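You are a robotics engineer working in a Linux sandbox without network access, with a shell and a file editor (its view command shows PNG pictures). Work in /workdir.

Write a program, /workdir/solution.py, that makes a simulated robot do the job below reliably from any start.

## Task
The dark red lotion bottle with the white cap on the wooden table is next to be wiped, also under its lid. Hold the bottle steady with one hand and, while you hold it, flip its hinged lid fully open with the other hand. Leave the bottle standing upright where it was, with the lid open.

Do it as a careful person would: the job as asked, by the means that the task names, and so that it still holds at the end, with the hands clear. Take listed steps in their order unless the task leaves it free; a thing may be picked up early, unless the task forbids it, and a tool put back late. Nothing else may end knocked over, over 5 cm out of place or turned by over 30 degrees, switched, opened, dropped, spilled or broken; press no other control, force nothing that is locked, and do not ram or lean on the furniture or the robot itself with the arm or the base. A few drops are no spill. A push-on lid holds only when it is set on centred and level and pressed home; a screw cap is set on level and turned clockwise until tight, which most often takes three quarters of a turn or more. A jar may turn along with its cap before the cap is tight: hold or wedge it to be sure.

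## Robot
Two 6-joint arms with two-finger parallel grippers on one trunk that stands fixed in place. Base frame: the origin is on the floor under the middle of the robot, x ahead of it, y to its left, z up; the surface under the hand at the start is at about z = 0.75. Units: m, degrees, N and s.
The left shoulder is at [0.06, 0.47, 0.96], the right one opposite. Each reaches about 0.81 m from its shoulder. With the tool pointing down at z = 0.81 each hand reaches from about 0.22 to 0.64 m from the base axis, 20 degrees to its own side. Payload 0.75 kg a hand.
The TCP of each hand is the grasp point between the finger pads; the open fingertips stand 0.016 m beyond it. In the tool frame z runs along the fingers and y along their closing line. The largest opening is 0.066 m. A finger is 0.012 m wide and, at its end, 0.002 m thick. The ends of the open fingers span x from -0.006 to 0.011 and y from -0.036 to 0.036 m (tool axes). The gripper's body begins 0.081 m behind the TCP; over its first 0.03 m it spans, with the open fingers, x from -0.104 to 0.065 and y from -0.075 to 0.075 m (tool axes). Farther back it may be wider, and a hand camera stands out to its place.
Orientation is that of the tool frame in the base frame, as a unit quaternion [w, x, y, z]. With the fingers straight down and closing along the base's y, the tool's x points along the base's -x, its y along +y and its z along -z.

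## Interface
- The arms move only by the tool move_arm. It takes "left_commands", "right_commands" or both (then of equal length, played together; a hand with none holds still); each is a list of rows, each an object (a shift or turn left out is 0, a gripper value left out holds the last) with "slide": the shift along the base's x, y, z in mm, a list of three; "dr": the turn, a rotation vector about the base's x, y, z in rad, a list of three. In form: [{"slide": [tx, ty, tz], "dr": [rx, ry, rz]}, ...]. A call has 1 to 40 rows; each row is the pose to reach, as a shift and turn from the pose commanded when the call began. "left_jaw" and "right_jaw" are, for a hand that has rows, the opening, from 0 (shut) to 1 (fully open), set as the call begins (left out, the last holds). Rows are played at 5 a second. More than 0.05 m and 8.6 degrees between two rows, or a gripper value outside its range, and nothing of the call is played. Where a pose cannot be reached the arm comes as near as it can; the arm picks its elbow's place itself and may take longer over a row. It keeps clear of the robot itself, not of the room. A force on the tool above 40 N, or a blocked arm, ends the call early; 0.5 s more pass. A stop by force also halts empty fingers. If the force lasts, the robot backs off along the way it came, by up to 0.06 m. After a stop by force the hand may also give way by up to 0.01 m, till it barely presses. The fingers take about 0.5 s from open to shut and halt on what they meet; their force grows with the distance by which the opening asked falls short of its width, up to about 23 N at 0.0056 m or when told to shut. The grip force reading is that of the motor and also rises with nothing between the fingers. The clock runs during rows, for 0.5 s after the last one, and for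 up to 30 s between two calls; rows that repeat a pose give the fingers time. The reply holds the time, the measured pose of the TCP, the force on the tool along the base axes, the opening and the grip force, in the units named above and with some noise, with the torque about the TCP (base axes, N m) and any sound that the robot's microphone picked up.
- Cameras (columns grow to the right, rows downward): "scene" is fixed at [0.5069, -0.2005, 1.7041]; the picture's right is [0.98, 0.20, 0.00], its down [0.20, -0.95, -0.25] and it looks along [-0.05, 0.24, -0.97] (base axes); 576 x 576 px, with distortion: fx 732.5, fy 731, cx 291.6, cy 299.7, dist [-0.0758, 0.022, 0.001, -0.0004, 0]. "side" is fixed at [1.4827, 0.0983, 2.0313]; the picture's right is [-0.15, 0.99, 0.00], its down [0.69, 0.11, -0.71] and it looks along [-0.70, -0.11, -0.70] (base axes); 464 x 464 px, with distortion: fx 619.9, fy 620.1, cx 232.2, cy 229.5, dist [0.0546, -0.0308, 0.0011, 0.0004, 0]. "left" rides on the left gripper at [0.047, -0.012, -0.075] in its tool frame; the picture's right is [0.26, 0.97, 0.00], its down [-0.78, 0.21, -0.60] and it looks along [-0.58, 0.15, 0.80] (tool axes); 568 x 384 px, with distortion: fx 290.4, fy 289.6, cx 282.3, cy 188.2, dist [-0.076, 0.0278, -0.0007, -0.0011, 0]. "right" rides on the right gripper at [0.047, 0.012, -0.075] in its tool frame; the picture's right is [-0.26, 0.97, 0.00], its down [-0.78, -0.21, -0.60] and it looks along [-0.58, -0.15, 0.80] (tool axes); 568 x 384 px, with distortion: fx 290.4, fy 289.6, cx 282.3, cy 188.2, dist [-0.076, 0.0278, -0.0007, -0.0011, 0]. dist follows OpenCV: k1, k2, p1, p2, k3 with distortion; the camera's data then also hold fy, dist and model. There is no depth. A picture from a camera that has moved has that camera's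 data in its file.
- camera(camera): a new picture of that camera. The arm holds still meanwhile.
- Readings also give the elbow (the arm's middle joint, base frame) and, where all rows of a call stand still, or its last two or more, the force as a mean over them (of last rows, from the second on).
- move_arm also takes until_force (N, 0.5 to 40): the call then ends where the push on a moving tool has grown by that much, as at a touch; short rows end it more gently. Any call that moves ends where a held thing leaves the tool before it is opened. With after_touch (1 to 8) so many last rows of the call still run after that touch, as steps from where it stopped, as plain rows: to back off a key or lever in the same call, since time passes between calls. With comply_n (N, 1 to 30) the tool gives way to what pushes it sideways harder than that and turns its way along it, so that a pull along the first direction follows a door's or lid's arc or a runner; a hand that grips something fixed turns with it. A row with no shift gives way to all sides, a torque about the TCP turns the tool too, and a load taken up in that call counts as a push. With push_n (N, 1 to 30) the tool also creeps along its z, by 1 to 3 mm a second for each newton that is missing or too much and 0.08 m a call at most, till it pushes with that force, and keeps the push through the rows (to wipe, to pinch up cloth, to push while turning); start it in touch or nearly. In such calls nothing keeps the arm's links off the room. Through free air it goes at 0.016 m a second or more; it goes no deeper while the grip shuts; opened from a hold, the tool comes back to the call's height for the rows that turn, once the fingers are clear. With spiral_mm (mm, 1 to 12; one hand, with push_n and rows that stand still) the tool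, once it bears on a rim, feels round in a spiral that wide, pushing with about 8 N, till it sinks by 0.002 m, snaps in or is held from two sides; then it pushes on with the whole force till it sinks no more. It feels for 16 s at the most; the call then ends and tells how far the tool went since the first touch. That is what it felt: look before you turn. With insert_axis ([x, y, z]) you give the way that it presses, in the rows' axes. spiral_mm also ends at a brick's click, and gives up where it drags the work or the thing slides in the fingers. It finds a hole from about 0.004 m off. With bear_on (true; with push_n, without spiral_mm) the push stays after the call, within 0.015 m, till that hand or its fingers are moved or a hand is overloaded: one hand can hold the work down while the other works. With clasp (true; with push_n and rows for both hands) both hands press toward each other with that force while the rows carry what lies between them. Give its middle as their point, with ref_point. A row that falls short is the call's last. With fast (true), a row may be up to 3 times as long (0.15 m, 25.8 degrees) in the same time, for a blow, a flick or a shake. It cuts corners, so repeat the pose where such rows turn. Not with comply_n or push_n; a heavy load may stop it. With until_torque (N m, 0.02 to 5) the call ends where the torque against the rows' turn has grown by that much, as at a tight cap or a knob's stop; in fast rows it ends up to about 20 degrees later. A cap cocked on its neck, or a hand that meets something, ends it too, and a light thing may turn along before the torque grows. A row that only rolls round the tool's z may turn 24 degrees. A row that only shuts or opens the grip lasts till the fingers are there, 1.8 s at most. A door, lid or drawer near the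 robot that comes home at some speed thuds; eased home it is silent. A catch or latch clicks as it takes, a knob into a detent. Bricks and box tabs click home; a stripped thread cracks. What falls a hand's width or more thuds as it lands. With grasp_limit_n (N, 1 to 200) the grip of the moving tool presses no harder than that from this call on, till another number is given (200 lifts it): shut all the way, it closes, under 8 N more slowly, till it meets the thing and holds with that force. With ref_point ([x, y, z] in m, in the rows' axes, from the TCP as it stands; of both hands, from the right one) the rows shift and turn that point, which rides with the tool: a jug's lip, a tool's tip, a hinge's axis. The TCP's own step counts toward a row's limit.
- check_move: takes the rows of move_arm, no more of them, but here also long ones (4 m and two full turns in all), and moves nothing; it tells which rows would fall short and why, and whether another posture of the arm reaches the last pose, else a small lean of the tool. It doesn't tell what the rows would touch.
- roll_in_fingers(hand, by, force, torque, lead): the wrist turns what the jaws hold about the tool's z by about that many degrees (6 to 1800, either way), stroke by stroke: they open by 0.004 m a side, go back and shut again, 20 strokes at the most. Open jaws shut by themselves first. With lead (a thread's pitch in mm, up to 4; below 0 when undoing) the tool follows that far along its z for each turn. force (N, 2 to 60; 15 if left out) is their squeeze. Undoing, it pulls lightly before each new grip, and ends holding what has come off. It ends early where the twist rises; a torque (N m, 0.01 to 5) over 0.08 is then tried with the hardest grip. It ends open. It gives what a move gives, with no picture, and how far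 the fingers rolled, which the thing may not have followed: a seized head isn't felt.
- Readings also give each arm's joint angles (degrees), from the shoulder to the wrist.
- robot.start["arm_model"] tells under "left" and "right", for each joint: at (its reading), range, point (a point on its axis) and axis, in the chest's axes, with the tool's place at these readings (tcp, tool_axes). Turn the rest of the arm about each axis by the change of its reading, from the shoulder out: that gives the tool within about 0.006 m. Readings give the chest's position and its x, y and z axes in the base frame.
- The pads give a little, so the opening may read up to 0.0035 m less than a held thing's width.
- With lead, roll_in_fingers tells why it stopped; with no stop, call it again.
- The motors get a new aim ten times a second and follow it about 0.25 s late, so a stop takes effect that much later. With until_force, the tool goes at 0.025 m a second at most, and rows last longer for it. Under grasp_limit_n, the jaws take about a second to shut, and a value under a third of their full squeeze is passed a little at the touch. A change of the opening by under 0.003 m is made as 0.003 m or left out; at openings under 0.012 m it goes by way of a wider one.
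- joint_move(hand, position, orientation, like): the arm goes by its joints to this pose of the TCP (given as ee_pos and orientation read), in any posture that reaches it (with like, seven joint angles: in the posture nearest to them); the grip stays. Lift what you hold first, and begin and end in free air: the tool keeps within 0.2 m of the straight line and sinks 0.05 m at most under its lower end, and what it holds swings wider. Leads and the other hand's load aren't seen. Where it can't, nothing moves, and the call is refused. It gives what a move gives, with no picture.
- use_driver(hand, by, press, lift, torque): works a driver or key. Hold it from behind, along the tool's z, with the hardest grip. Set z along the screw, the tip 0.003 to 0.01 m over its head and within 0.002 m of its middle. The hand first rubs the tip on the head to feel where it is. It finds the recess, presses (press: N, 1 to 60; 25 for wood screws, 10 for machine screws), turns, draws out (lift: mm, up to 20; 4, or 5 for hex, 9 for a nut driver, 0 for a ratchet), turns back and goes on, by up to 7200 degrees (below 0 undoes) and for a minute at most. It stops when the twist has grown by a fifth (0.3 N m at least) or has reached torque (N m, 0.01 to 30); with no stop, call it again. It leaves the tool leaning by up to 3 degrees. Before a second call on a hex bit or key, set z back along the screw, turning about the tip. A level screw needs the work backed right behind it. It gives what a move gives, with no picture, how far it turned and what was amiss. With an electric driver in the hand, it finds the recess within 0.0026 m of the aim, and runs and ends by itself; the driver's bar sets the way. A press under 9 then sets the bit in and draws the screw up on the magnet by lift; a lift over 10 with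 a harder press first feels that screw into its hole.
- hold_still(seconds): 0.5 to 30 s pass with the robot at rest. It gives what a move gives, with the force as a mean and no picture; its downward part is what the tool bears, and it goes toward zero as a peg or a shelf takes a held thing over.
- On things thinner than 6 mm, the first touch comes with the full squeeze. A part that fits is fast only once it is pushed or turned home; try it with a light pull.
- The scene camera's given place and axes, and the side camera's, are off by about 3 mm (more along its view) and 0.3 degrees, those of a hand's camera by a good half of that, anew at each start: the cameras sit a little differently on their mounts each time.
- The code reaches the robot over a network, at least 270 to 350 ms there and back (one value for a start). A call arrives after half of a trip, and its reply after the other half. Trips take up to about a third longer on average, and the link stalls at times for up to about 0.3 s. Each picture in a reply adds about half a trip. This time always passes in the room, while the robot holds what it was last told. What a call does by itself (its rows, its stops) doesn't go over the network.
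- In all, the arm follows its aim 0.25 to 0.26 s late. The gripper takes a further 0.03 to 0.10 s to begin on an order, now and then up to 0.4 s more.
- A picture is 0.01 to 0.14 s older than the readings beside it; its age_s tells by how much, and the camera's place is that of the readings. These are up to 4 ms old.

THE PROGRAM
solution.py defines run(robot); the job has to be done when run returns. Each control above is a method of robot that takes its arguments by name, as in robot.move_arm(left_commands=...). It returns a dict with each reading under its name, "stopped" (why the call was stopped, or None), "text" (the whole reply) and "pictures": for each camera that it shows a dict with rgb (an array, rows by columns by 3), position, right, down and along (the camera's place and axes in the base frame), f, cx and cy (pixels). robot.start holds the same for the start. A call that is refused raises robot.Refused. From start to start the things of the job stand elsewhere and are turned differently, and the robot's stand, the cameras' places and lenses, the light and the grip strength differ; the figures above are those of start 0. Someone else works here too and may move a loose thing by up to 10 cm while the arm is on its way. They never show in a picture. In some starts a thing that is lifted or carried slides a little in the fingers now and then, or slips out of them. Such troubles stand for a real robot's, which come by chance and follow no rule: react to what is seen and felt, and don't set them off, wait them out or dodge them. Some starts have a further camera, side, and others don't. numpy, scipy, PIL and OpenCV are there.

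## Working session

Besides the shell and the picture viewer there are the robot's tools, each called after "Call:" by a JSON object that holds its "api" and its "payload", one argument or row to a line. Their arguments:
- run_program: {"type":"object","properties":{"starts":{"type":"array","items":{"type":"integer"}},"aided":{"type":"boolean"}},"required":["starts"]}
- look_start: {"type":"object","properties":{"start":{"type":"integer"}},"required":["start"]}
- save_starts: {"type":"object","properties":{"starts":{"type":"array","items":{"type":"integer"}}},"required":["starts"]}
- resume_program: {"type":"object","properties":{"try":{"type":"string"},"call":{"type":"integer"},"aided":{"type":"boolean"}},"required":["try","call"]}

Start 0 reads:
t: 0.0
left_ee_pos: [0.2867, 0.0469, 1.0842]
left_orientation: [-0.003, 0.0, 1.0, 0.006]
left_ft_force: [-0.1, 0.7, -0.4]
left_torque: [-0.06, 0.02, -0.02]
left_width: 0.0661
left_grasp_force: 0.0
left_joint angles: [61.8, 28.7, 0.0, 44.0, 0.0, 108.1, 61.8]
left_elbow: [0.153, 0.297, 1.1949]
right_ee_pos: [0.2813, -0.2154, 1.1427]
right_orientation: [-0.003, -0.001, 1.0, -0.003]
right_ft_force: [-0.1, -0.3, -0.3]
right_torque: [0.01, 0.0, 0.0]
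right_width: 0.0661
right_grasp_force: 0.0
right_joint angles: [49.0, -1.8, 0.0, 76.2, 0.0, 106.1, 48.9]
right_elbow: [0.0928, -0.4319, 1.2619]
chest position: [-0.0, 0.0002, 0.9598]
chest axes: [[1.0, 0.0, 0.0], [0.0, 1.0, 0.0], [0.0, 0.0, 1.0]]
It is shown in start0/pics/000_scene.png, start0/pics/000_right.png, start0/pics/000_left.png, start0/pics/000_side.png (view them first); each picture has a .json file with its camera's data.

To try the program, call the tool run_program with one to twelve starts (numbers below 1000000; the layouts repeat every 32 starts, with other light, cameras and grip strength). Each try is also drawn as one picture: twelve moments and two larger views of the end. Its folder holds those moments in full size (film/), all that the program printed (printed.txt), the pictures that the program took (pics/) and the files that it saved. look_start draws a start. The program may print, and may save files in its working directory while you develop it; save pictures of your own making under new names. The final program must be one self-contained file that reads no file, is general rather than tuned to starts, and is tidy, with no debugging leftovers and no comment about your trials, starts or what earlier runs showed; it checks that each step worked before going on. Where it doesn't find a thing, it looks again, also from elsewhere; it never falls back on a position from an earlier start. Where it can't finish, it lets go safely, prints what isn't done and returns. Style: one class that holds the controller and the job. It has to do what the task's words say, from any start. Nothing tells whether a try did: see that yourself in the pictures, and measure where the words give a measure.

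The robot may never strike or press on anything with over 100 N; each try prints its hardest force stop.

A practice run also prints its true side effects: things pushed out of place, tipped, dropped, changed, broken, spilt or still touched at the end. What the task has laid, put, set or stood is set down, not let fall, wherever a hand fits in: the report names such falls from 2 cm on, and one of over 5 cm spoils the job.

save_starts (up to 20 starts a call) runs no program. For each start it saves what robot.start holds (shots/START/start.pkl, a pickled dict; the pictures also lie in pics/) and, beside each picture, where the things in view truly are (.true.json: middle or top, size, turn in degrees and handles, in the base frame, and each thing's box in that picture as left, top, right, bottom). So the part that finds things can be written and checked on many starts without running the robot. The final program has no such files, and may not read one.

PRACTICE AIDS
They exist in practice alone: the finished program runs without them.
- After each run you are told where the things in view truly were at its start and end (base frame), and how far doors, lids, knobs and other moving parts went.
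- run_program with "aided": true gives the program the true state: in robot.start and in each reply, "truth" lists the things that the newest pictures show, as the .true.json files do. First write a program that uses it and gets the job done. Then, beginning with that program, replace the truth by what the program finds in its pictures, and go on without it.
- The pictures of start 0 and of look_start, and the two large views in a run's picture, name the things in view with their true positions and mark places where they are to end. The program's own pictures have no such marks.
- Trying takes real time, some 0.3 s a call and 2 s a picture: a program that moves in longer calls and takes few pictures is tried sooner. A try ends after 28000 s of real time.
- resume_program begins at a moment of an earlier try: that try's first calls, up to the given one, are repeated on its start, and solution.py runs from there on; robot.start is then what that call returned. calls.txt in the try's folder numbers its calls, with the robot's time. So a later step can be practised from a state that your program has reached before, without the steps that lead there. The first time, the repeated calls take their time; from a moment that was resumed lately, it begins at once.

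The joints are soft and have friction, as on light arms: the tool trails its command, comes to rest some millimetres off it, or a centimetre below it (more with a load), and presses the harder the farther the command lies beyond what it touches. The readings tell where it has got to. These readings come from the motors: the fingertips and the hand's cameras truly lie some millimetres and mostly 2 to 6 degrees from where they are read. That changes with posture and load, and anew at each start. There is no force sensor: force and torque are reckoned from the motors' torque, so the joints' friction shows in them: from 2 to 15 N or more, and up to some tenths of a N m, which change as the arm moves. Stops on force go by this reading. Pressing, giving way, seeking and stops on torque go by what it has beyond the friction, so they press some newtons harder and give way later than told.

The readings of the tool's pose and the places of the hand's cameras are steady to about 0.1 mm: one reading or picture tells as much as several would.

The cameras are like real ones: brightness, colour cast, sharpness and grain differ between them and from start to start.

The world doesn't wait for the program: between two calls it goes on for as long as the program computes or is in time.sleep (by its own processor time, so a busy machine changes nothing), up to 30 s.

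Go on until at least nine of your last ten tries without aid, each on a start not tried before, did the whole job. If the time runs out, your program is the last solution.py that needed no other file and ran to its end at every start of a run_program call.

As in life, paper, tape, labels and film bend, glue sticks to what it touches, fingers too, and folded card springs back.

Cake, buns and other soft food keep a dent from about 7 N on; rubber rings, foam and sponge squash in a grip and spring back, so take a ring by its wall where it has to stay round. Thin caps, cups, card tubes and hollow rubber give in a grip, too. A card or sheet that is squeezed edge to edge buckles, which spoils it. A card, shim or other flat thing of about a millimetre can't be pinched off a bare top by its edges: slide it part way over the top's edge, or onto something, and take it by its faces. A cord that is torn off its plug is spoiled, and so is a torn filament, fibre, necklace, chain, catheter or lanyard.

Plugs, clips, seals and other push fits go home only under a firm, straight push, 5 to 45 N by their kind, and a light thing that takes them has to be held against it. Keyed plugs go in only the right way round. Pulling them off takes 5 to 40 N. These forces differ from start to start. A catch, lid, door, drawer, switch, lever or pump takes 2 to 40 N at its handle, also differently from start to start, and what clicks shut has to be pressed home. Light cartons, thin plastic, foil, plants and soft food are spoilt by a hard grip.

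```bash
cd /workdir; ls -laR . | head -60; cat start0/pics/*.json; nproc; free -g; python3 -V; pip list 2>/dev/null
```

```text
.:
total 16
drwxr-xr-x  4 agent agent 4096 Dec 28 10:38 .
drwxr-xr-x 22 root  root  4096 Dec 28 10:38 ..
drwxr-xr-x  2 agent agent 4096 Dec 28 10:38 pics
drwxr-xr-x  3 agent agent 4096 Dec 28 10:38 start0

./pics:
total 8
drwxr-xr-x 2 agent agent 4096 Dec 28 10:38 .
drwxr-xr-x 4 agent agent 4096 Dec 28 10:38 ..

./start0:
total 12
drwxr-xr-x 3 agent agent 4096 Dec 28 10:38 .
drwxr-xr-x 4 agent agent 4096 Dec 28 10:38 ..
drwxr-xr-x 2 agent agent 4096 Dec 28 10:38 pics

./start0/pics:
total 1176
drwxr-xr-x 2 agent agent   4096 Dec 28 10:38 .
drwxr-xr-x 3 agent agent   4096 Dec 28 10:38 ..
-rw-r--r-- 1 agent agent    273 Jan  1  1970 000_left.json
-rw-r--r-- 1 agent agent 278692 Jan  1  1970 000_left.png
-rw-r--r-- 1 agent agent    280 Jan  1  1970 000_right.json
-rw-r--r-- 1 agent agent 258640 Jan  1  1970 000_right.png
-rw-r--r-- 1 agent agent    272 Jan  1  1970 000_scene.json
-rw-r--r-- 1 agent agent 389196 Jan  1  1970 000_scene.png
-rw-r--r-- 1 agent agent    275 Jan  1  1970 000_side.json
-rw-r--r-- 1 agent agent 239494 Jan  1  1970 000_side.png
{"position": [0.2403, 0.0334, 1.1596], "right": [-0.2545, 0.967, 0.0102], "down": [0.778, 0.1985, 0.596], "along": [0.5744, 0.1595, -0.803], "f": 290.4, "cx": 282.3, "cy": 188.2, "fy": 289.6, "dist": [-0.076, 0.0278, -0.0007, -0.0011, 0], "model": "radial", "age_s": 0.129}{"position": [0.2343, -0.2023, 1.2182], "right": [0.2562, 0.9666, -0.0097], "down": [0.7779, -0.2002, 0.5956], "along": [0.5738, -0.1601, -0.8032], "f": 290.4, "cx": 282.3, "cy": 188.2, "fy": 289.6, "dist": [-0.076, 0.0278, -0.0007, -0.0011, 0], "model": "radial", "age_s": 0.138}{"position": [0.5069, -0.2005, 1.7041], "right": [0.9792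, 0.203, 0.0], "down": [0.1967, -0.9488, -0.247], "along": [-0.0501, 0.2418, -0.969], "f": 732.5, "cx": 291.6, "cy": 299.7, "fy": 731.0, "dist": [-0.0758, 0.022, 0.001, -0.0004, 0], "model": "radial", "age_s": 0.116}{"position": [1.4827, 0.0983, 2.0313], "right": [-0.1511, 0.9885, 0.0], "down": [0.6936, 0.106, -0.7126], "along": [-0.7044, -0.1077, -0.7016], "f": 619.9, "cx": 232.2, "cy": 229.5, "fy": 620.1, "dist": [0.0546, -0.0308, 0.0011, 0.0004, 0], "model": "radial", "age_s": 0.138}2
               total        used        free      shared  buff/cache   available
Mem:               3           0           3           0           0           3
Swap:              0           0           0
Python 3.13.15
```

View /workdir/start0/pics/000_scene.png

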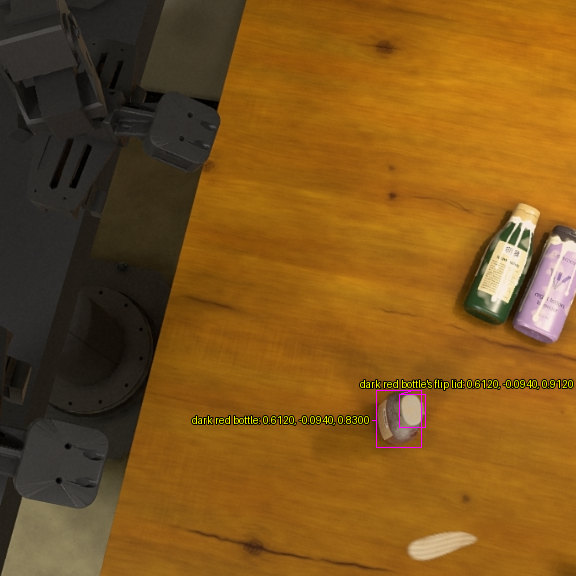

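View /workdir/start0/pics/000_right.png

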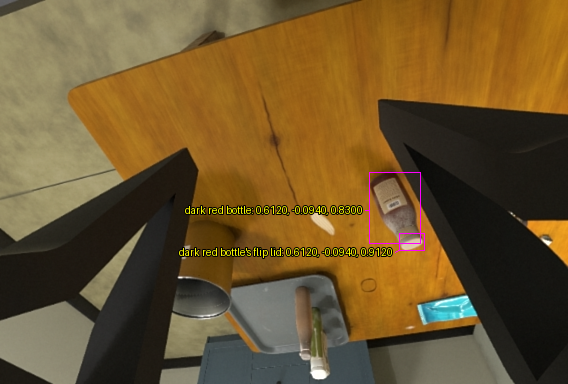

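View /workdir/start0/pics/000_left.png

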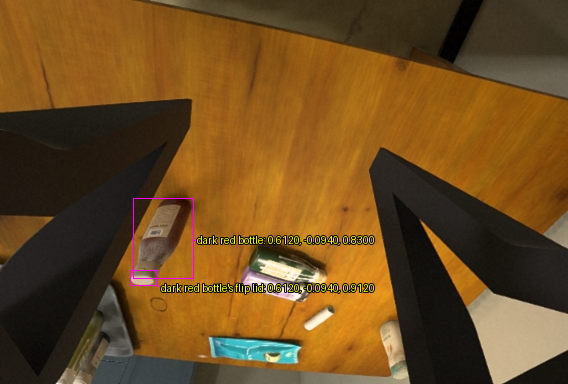

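View /workdir/start0/pics/000_side.png

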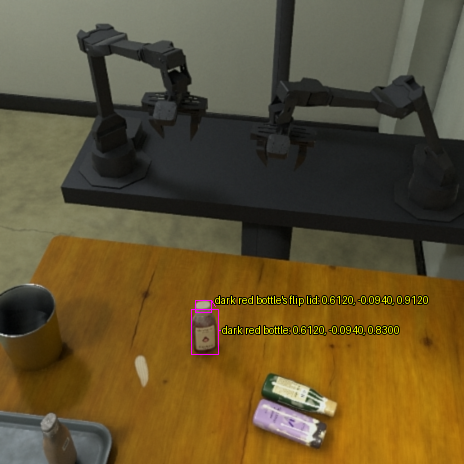

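Call:
{"api": "save_starts", "payload": {
  "starts": [0,1,2,3,4,5,6,7,8,9,10,11,12,13,14,15,16,17,18,19]
}}

```text
shots/0: start.pkl, pics/000_scene.true.json, pics/000_right.true.json, pics/000_left.true.json, pics/000_side.true.json
shots/1: start.pkl, pics/000_scene.true.json, pics/000_right.true.json, pics/000_left.true.json, pics/000_side.true.json
shots/2: start.pkl, pics/000_scene.true.json, pics/000_right.true.json, pics/000_left.true.json, pics/000_side.true.json
shots/3: start.pkl, pics/000_scene.true.json, pics/000_right.true.json, pics/000_left.true.json, pics/000_side.true.json
shots/4: start.pkl, pics/000_scene.true.json, pics/000_right.true.json, pics/000_left.true.json, pics/000_side.true.json
shots/5: start.pkl, pics/000_scene.true.json, pics/000_right.true.json, pics/000_left.true.json, pics/000_side.true.json
shots/6: start.pkl, pics/000_scene.true.json, pics/000_right.true.json, pics/000_left.true.json, pics/000_side.true.json
shots/7: start.pkl, pics/000_scene.true.json, pics/000_right.true.json, pics/000_left.true.json, pics/000_side.true.json
shots/8: start.pkl, pics/000_scene.true.json, pics/000_right.true.json, pics/000_left.true.json, pics/000_side.true.json
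shots/9: start.pkl, pics/000_scene.true.json, pics/000_right.true.json, pics/000_left.true.json, pics/000_side.true.json
shots/10: start.pkl, pics/000_scene.true.json, pics/000_right.true.json, pics/000_left.true.json, pics/000_side.true.json
shots/11: start.pkl, pics/000_scene.true.json, pics/000_right.true.json, pics/000_left.true.json, pics/000_side.true.json
shots/12: start.pkl, pics/000_scene.true.json, pics/000_right.true.json, pics/000_left.true.json, pics/000_side.true.json
shots/13: start.pkl, pics/000_scene.true.json, pics/000_right.true.json, pics/000_left.true.json, pics/000_side.true.json
shots/14: start.pkl, pics/000_scene.true.json, pics/000_right.true.json, pics/000_left.true.json, pics/000_side.true.json
shots/15: start.pkl, pics/000_scene.true.json, pics/000_right.true.json, pics/000_left.true.json, pics/000_side.true.json
shots/16: start.pkl, pics/000_scene.true.json, pics/000_right.true.json, pics/000_left.true.json, pics/000_side.true.json
shots/17: start.pkl, pics/000_scene.true.json, pics/000_right.true.json, pics/000_left.true.json, pics/000_side.true.json
shots/18: start.pkl, pics/000_scene.true.json, pics/000_right.true.json, pics/000_left.true.json, pics/000_side.true.json
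shots/19: start.pkl, pics/000_scene.true.json, pics/000_right.true.json, pics/000_left.true.json, pics/000_side.true.json
```

Call:
{"api": "save_starts", "payload": {
  "starts": [20,21,22,23,24,25,26,27,28,29,30,31,32,33,34,35,36,37,38,39]
}}

```text
shots/20: start.pkl, pics/000_scene.true.json, pics/000_right.true.json, pics/000_left.true.json, pics/000_side.true.json
shots/21: start.pkl, pics/000_scene.true.json, pics/000_right.true.json, pics/000_left.true.json, pics/000_side.true.json
shots/22: start.pkl, pics/000_scene.true.json, pics/000_right.true.json, pics/000_left.true.json, pics/000_side.true.json
shots/23: start.pkl, pics/000_scene.true.json, pics/000_right.true.json, pics/000_left.true.json, pics/000_side.true.json
shots/24: start.pkl, pics/000_scene.true.json, pics/000_right.true.json, pics/000_left.true.json, pics/000_side.true.json
shots/25: start.pkl, pics/000_scene.true.json, pics/000_right.true.json, pics/000_left.true.json, pics/000_side.true.json
shots/26: start.pkl, pics/000_scene.true.json, pics/000_right.true.json, pics/000_left.true.json, pics/000_side.true.json
shots/27: start.pkl, pics/000_scene.true.json, pics/000_right.true.json, pics/000_left.true.json, pics/000_side.true.json
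shots/28: start.pkl, pics/000_scene.true.json, pics/000_right.true.json, pics/000_left.true.json, pics/000_side.true.json
shots/29: start.pkl, pics/000_scene.true.json, pics/000_right.true.json, pics/000_left.true.json, pics/000_side.true.json
shots/30: start.pkl, pics/000_scene.true.json, pics/000_right.true.json, pics/000_left.true.json, pics/000_side.true.json
shots/31: start.pkl, pics/000_scene.true.json, pics/000_right.true.json, pics/000_left.true.json, pics/000_side.true.json
shots/32: start.pkl, pics/000_scene.true.json, pics/000_right.true.json, pics/000_left.true.json, pics/000_side.true.json
shots/33: start.pkl, pics/000_scene.true.json, pics/000_right.true.json, pics/000_left.true.json, pics/000_side.true.json
shots/34: start.pkl, pics/000_scene.true.json, pics/000_right.true.json, pics/000_left.true.json, pics/000_side.true.json
shots/35: start.pkl, pics/000_scene.true.json, pics/000_right.true.json, pics/000_left.true.json, pics/000_side.true.json
shots/36: start.pkl, pics/000_scene.true.json, pics/000_right.true.json, pics/000_left.true.json, pics/000_side.true.json
shots/37: start.pkl, pics/000_scene.true.json, pics/000_right.true.json, pics/000_left.true.json, pics/000_side.true.json
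shots/38: start.pkl, pics/000_scene.true.json, pics/000_right.true.json, pics/000_left.true.json, pics/000_side.true.json
shots/39: start.pkl, pics/000_scene.true.json, pics/000_right.true.json, pics/000_left.true.json, pics/000_side.true.json
```

```bash
cd /workdir; ls shots/0 shots/0/pics; cat shots/0/pics/000_scene.true.json; echo; python3 -c "
import pickle
d=pickle.load(open('shots/0/start.pkl','rb'))
for k,v in d.items():
    if k=='pictures':
        for c,p in v.items(): print(c,{a:(b if a!='rgb' else b.shape) for a,b in p.items()})
    else: print(k,repr(v))
"; python3 -c "
import numpy,scipy,PIL,cv2
print(numpy.__version__,scipy.__version__,PIL.__version__,cv2.__version__)
for m in ['matplotlib','sklearn','torch','mujoco','skimage','numba']:
    try: __import__(m); print(m,'yes')
    except Exception as e: print(m,'no')
"; which gcc g++ cc
```

```text
shots/0:
pics
start.pkl

shots/0/pics:
000_left.json
000_left.png
000_left.true.json
000_right.json
000_right.png
000_right.true.json
000_scene.json
000_scene.png
000_scene.true.json
000_side.json
000_side.png
000_side.true.json
{"time_s": 0.0, "things": [{"name": "dark red bottle", "centre": [0.612, -0.094, 0.83], "size": [0.06, 0.039, 0.16], "yaw": 109.0, "tilt": 0, "foot_top_z": [0.75, 0.91], "box": [376, 390, 421, 447]}, {"name": "dark red bottle's flip lid", "centre": [0.612, -0.094, 0.912], "handles": [[0.625, -0.09, 0.909]], "moves": "turns", "axis": [0.33, -0.95, 0.0], "pivot": [0.601, -0.098, 0.907], "now": -0.0, "shut_open": [0.0, 150.0], "box": [399, 394, 425, 427]}]}
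stopped None
text 't: 0.0\nleft_ee_pos: [0.2867, 0.0469, 1.0842]\nleft_orientation: [-0.003, 0.0, 1.0, 0.006]\nleft_ft_force: [-0.1, 0.7, -0.4]\nleft_torque: [-0.06, 0.02, -0.02]\nleft_width: 0.0661\nleft_grasp_force: 0.0\nleft_joint angles: [61.8, 28.7, 0.0, 44.0, 0.0, 108.1, 61.8]\nleft_elbow: [0.153, 0.297, 1.1949]\nright_ee_pos: [0.2813, -0.2154, 1.1427]\nright_orientation: [-0.003, -0.001, 1.0, -0.003]\nright_ft_force: [-0.1, -0.3, -0.3]\nright_torque: [0.01, 0.0, 0.0]\nright_width: 0.0661\nright_grasp_force: 0.0\nright_joint angles: [49.0, -1.8, 0.0, 76.2, 0.0, 106.1, 48.9]\nright_elbow: [0.0928, -0.4319, 1.2619]\nchest position: [-0.0, 0.0002, 0.9598]\nchest axes: [[1.0, 0.0, 0.0], [0.0, 1.0, 0.0], [0.0, 0.0, 1.0]]'
t 0.0
left_ee_pos [0.2867, 0.0469, 1.0842]
left_orientation [-0.003, 0.0, 1.0, 0.006]
left_ft_force [-0.1, 0.7, -0.4]
left_torque [-0.06, 0.02, -0.02]
left_width 0.0661
left_grasp_force 0.0
left_joint angles [61.8, 28.7, 0.0, 44.0, 0.0, 108.1, 61.8]
left_elbow [0.153, 0.297, 1.1949]
right_ee_pos [0.2813, -0.2154, 1.1427]
right_orientation [-0.003, -0.001, 1.0, -0.003]
right_ft_force [-0.1, -0.3, -0.3]
right_torque [0.01, 0.0, 0.0]
right_width 0.0661
right_grasp_force 0.0
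right_joint angles [49.0, -1.8, 0.0, 76.2, 0.0, 106.1, 48.9]
right_elbow [0.0928, -0.4319, 1.2619]
chest position [-0.0, 0.0002, 0.9598]
chest axes [[1.0, 0.0, 0.0], [0.0, 1.0, 0.0], [0.0, 0.0, 1.0]]
scene {'position': array([ 0.5069, -0.2005,  1.7041]), 'right': array([0.9792, 0.203 , 0.    ]), 'down': array([ 0.1967, -0.9488, -0.247 ]), 'along': array([-0.0501,  0.2418, -0.969 ]), 'f': 732.5, 'cx': 291.6, 'cy': 299.7, 'fy': 731.0, 'dist': array([-0.0758,  0.022 ,  0.001 , -0.0004,  0.    ]), 'model': 'radial', 'age_s': 0.116, 'rgb': (576, 576, 3)}
right {'position': array([ 0.2343, -0.2023,  1.2182]), 'right': array([ 0.2562,  0.9666, -0.0097]), 'down': array([ 0.7779, -0.2002,  0.5956]), 'along': array([ 0.5738, -0.1601, -0.8032]), 'f': 290.4, 'cx': 282.3, 'cy': 188.2, 'fy': 289.6, 'dist': array([-0.076 ,  0.0278, -0.0007, -0.0011,  0.    ]), 'model': 'radial', 'age_s': 0.138, 'rgb': (384, 568, 3)}
left {'position': array([0.2403, 0.0334, 1.1596]), 'right': array([-0.2545,  0.967 ,  0.0102]), 'down': array([0.778 , 0.1985, 0.596 ]), 'along': array([ 0.5744,  0.1595, -0.803 ]), 'f': 290.4, 'cx': 282.3, 'cy': 188.2, 'fy': 289.6, 'dist': array([-0.076 ,  0.0278, -0.0007, -0.0011,  0.    ]), 'model': 'radial', 'age_s': 0.129, 'rgb': (384, 568, 3)}
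side {'position': array([1.4827, 0.0983, 2.0313]), 'right': array([-0.1511,  0.9885,  0.    ]), 'down': array([ 0.6936,  0.106 , -0.7126]), 'along': array([-0.7044, -0.1077, -0.7016]), 'f': 619.9, 'cx': 232.2, 'cy': 229.5, 'fy': 620.1, 'dist': array([ 0.0546, -0.0308,  0.0011,  0.0004,  0.    ]), 'model': 'radial', 'age_s': 0.138, 'rgb': (464, 464, 3)}
arm_model {'left': {'at': [61.84, 28.71, 0.0, 43.98, 0.0, 108.08, 61.8], 'range': [[-175.0, 175.0], [-104.0, 70.0], [0.0, 0.0], [2.0, 178.0], [-175.0, 175.0], [-105.0, 126.0], [-175.0, 175.0]], 'point': [[0.06, 0.47, -0.048], [0.06, 0.47, 0.0], [0.06, 0.47, 0.0], [0.1527, 0.2969, 0.2345], [0.2428, 0.1286, 0.294], [0.2878, 0.0444, 0.3238], [0.2872, 0.0456, 0.2191]], 'axis': [[0.0, 0.0, -1.0], [0.8816, 0.472, 0.0], [0.0, 0.0, 0.0], [0.8816, 0.472, 0.0], [-0.4506, 0.8417, -0.2976], [0.8816, 0.472, 0.0], [0.0063, -0.0118, 0.9999]], 'slides': [False, False, False, False, False, False, False], 'tcp': [0.2867, 0.0468, 0.1241], 'tool_axes': [[-1.0, -0.0003, 0.0055], [-0.0002, 0.9999, 0.0118], [-0.0055, 0.0118, -0.9999]]}, 'right': {'at': [49.0, -1.77, 0.0, 76.16, 0.04, 106.13, 48.89], 'range': [[-175.0, 175.0], [-104.0, 70.0], [0.0, 0.0], [2.0, 178.0], [-175.0, 175.0], [-105.0, 126.0], [-175.0, 175.0]], 'point': [[0.06, -0.47, -0.0481], [0.06, -0.47, 0.0], [0.06, -0.47, 0.0], [0.093, -0.4321, 0.3017], [0.2194, -0.2867, 0.3555], [0.2825, -0.214, 0.3824], [0.2819, -0.2147, 0.2777]], 'axis': [[0.0, 0.0, 1.0], [-0.7547, 0.6561, 0.0], [0.0, 0.0, 0.0], [-0.7547, 0.6561, 0.0], [0.6319, 0.7269, 0.2691], [-0.7548, 0.6559, 0.0007], [-0.0064, -0.0064, -1.0]], 'slides': [False, False, False, False, False, False, False], 'tcp': [0.2813, -0.2153, 0.1827], 'tool_axes': [[-1.0, -0.0013, 0.0056], [-0.0014, 1.0, -0.0063], [-0.0056, -0.0064, -1.0]]}}
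2.3.5 1.16.1 12.3.0 4.12.0
matplotlib no
sklearn no
torch no
mujoco yes
skimage no
numba nowhich: no gcc in (/usr/local/sbin:/usr/local/bin:/usr/sbin:/usr/bin:/sbin:/bin)
which: no g++ in (/usr/local/sbin:/usr/local/bin:/usr/sbin:/usr/bin:/sbin:/bin)
which: no cc in (/usr/local/sbin:/usr/local/bin:/usr/sbin:/usr/bin:/sbin:/bin)
```

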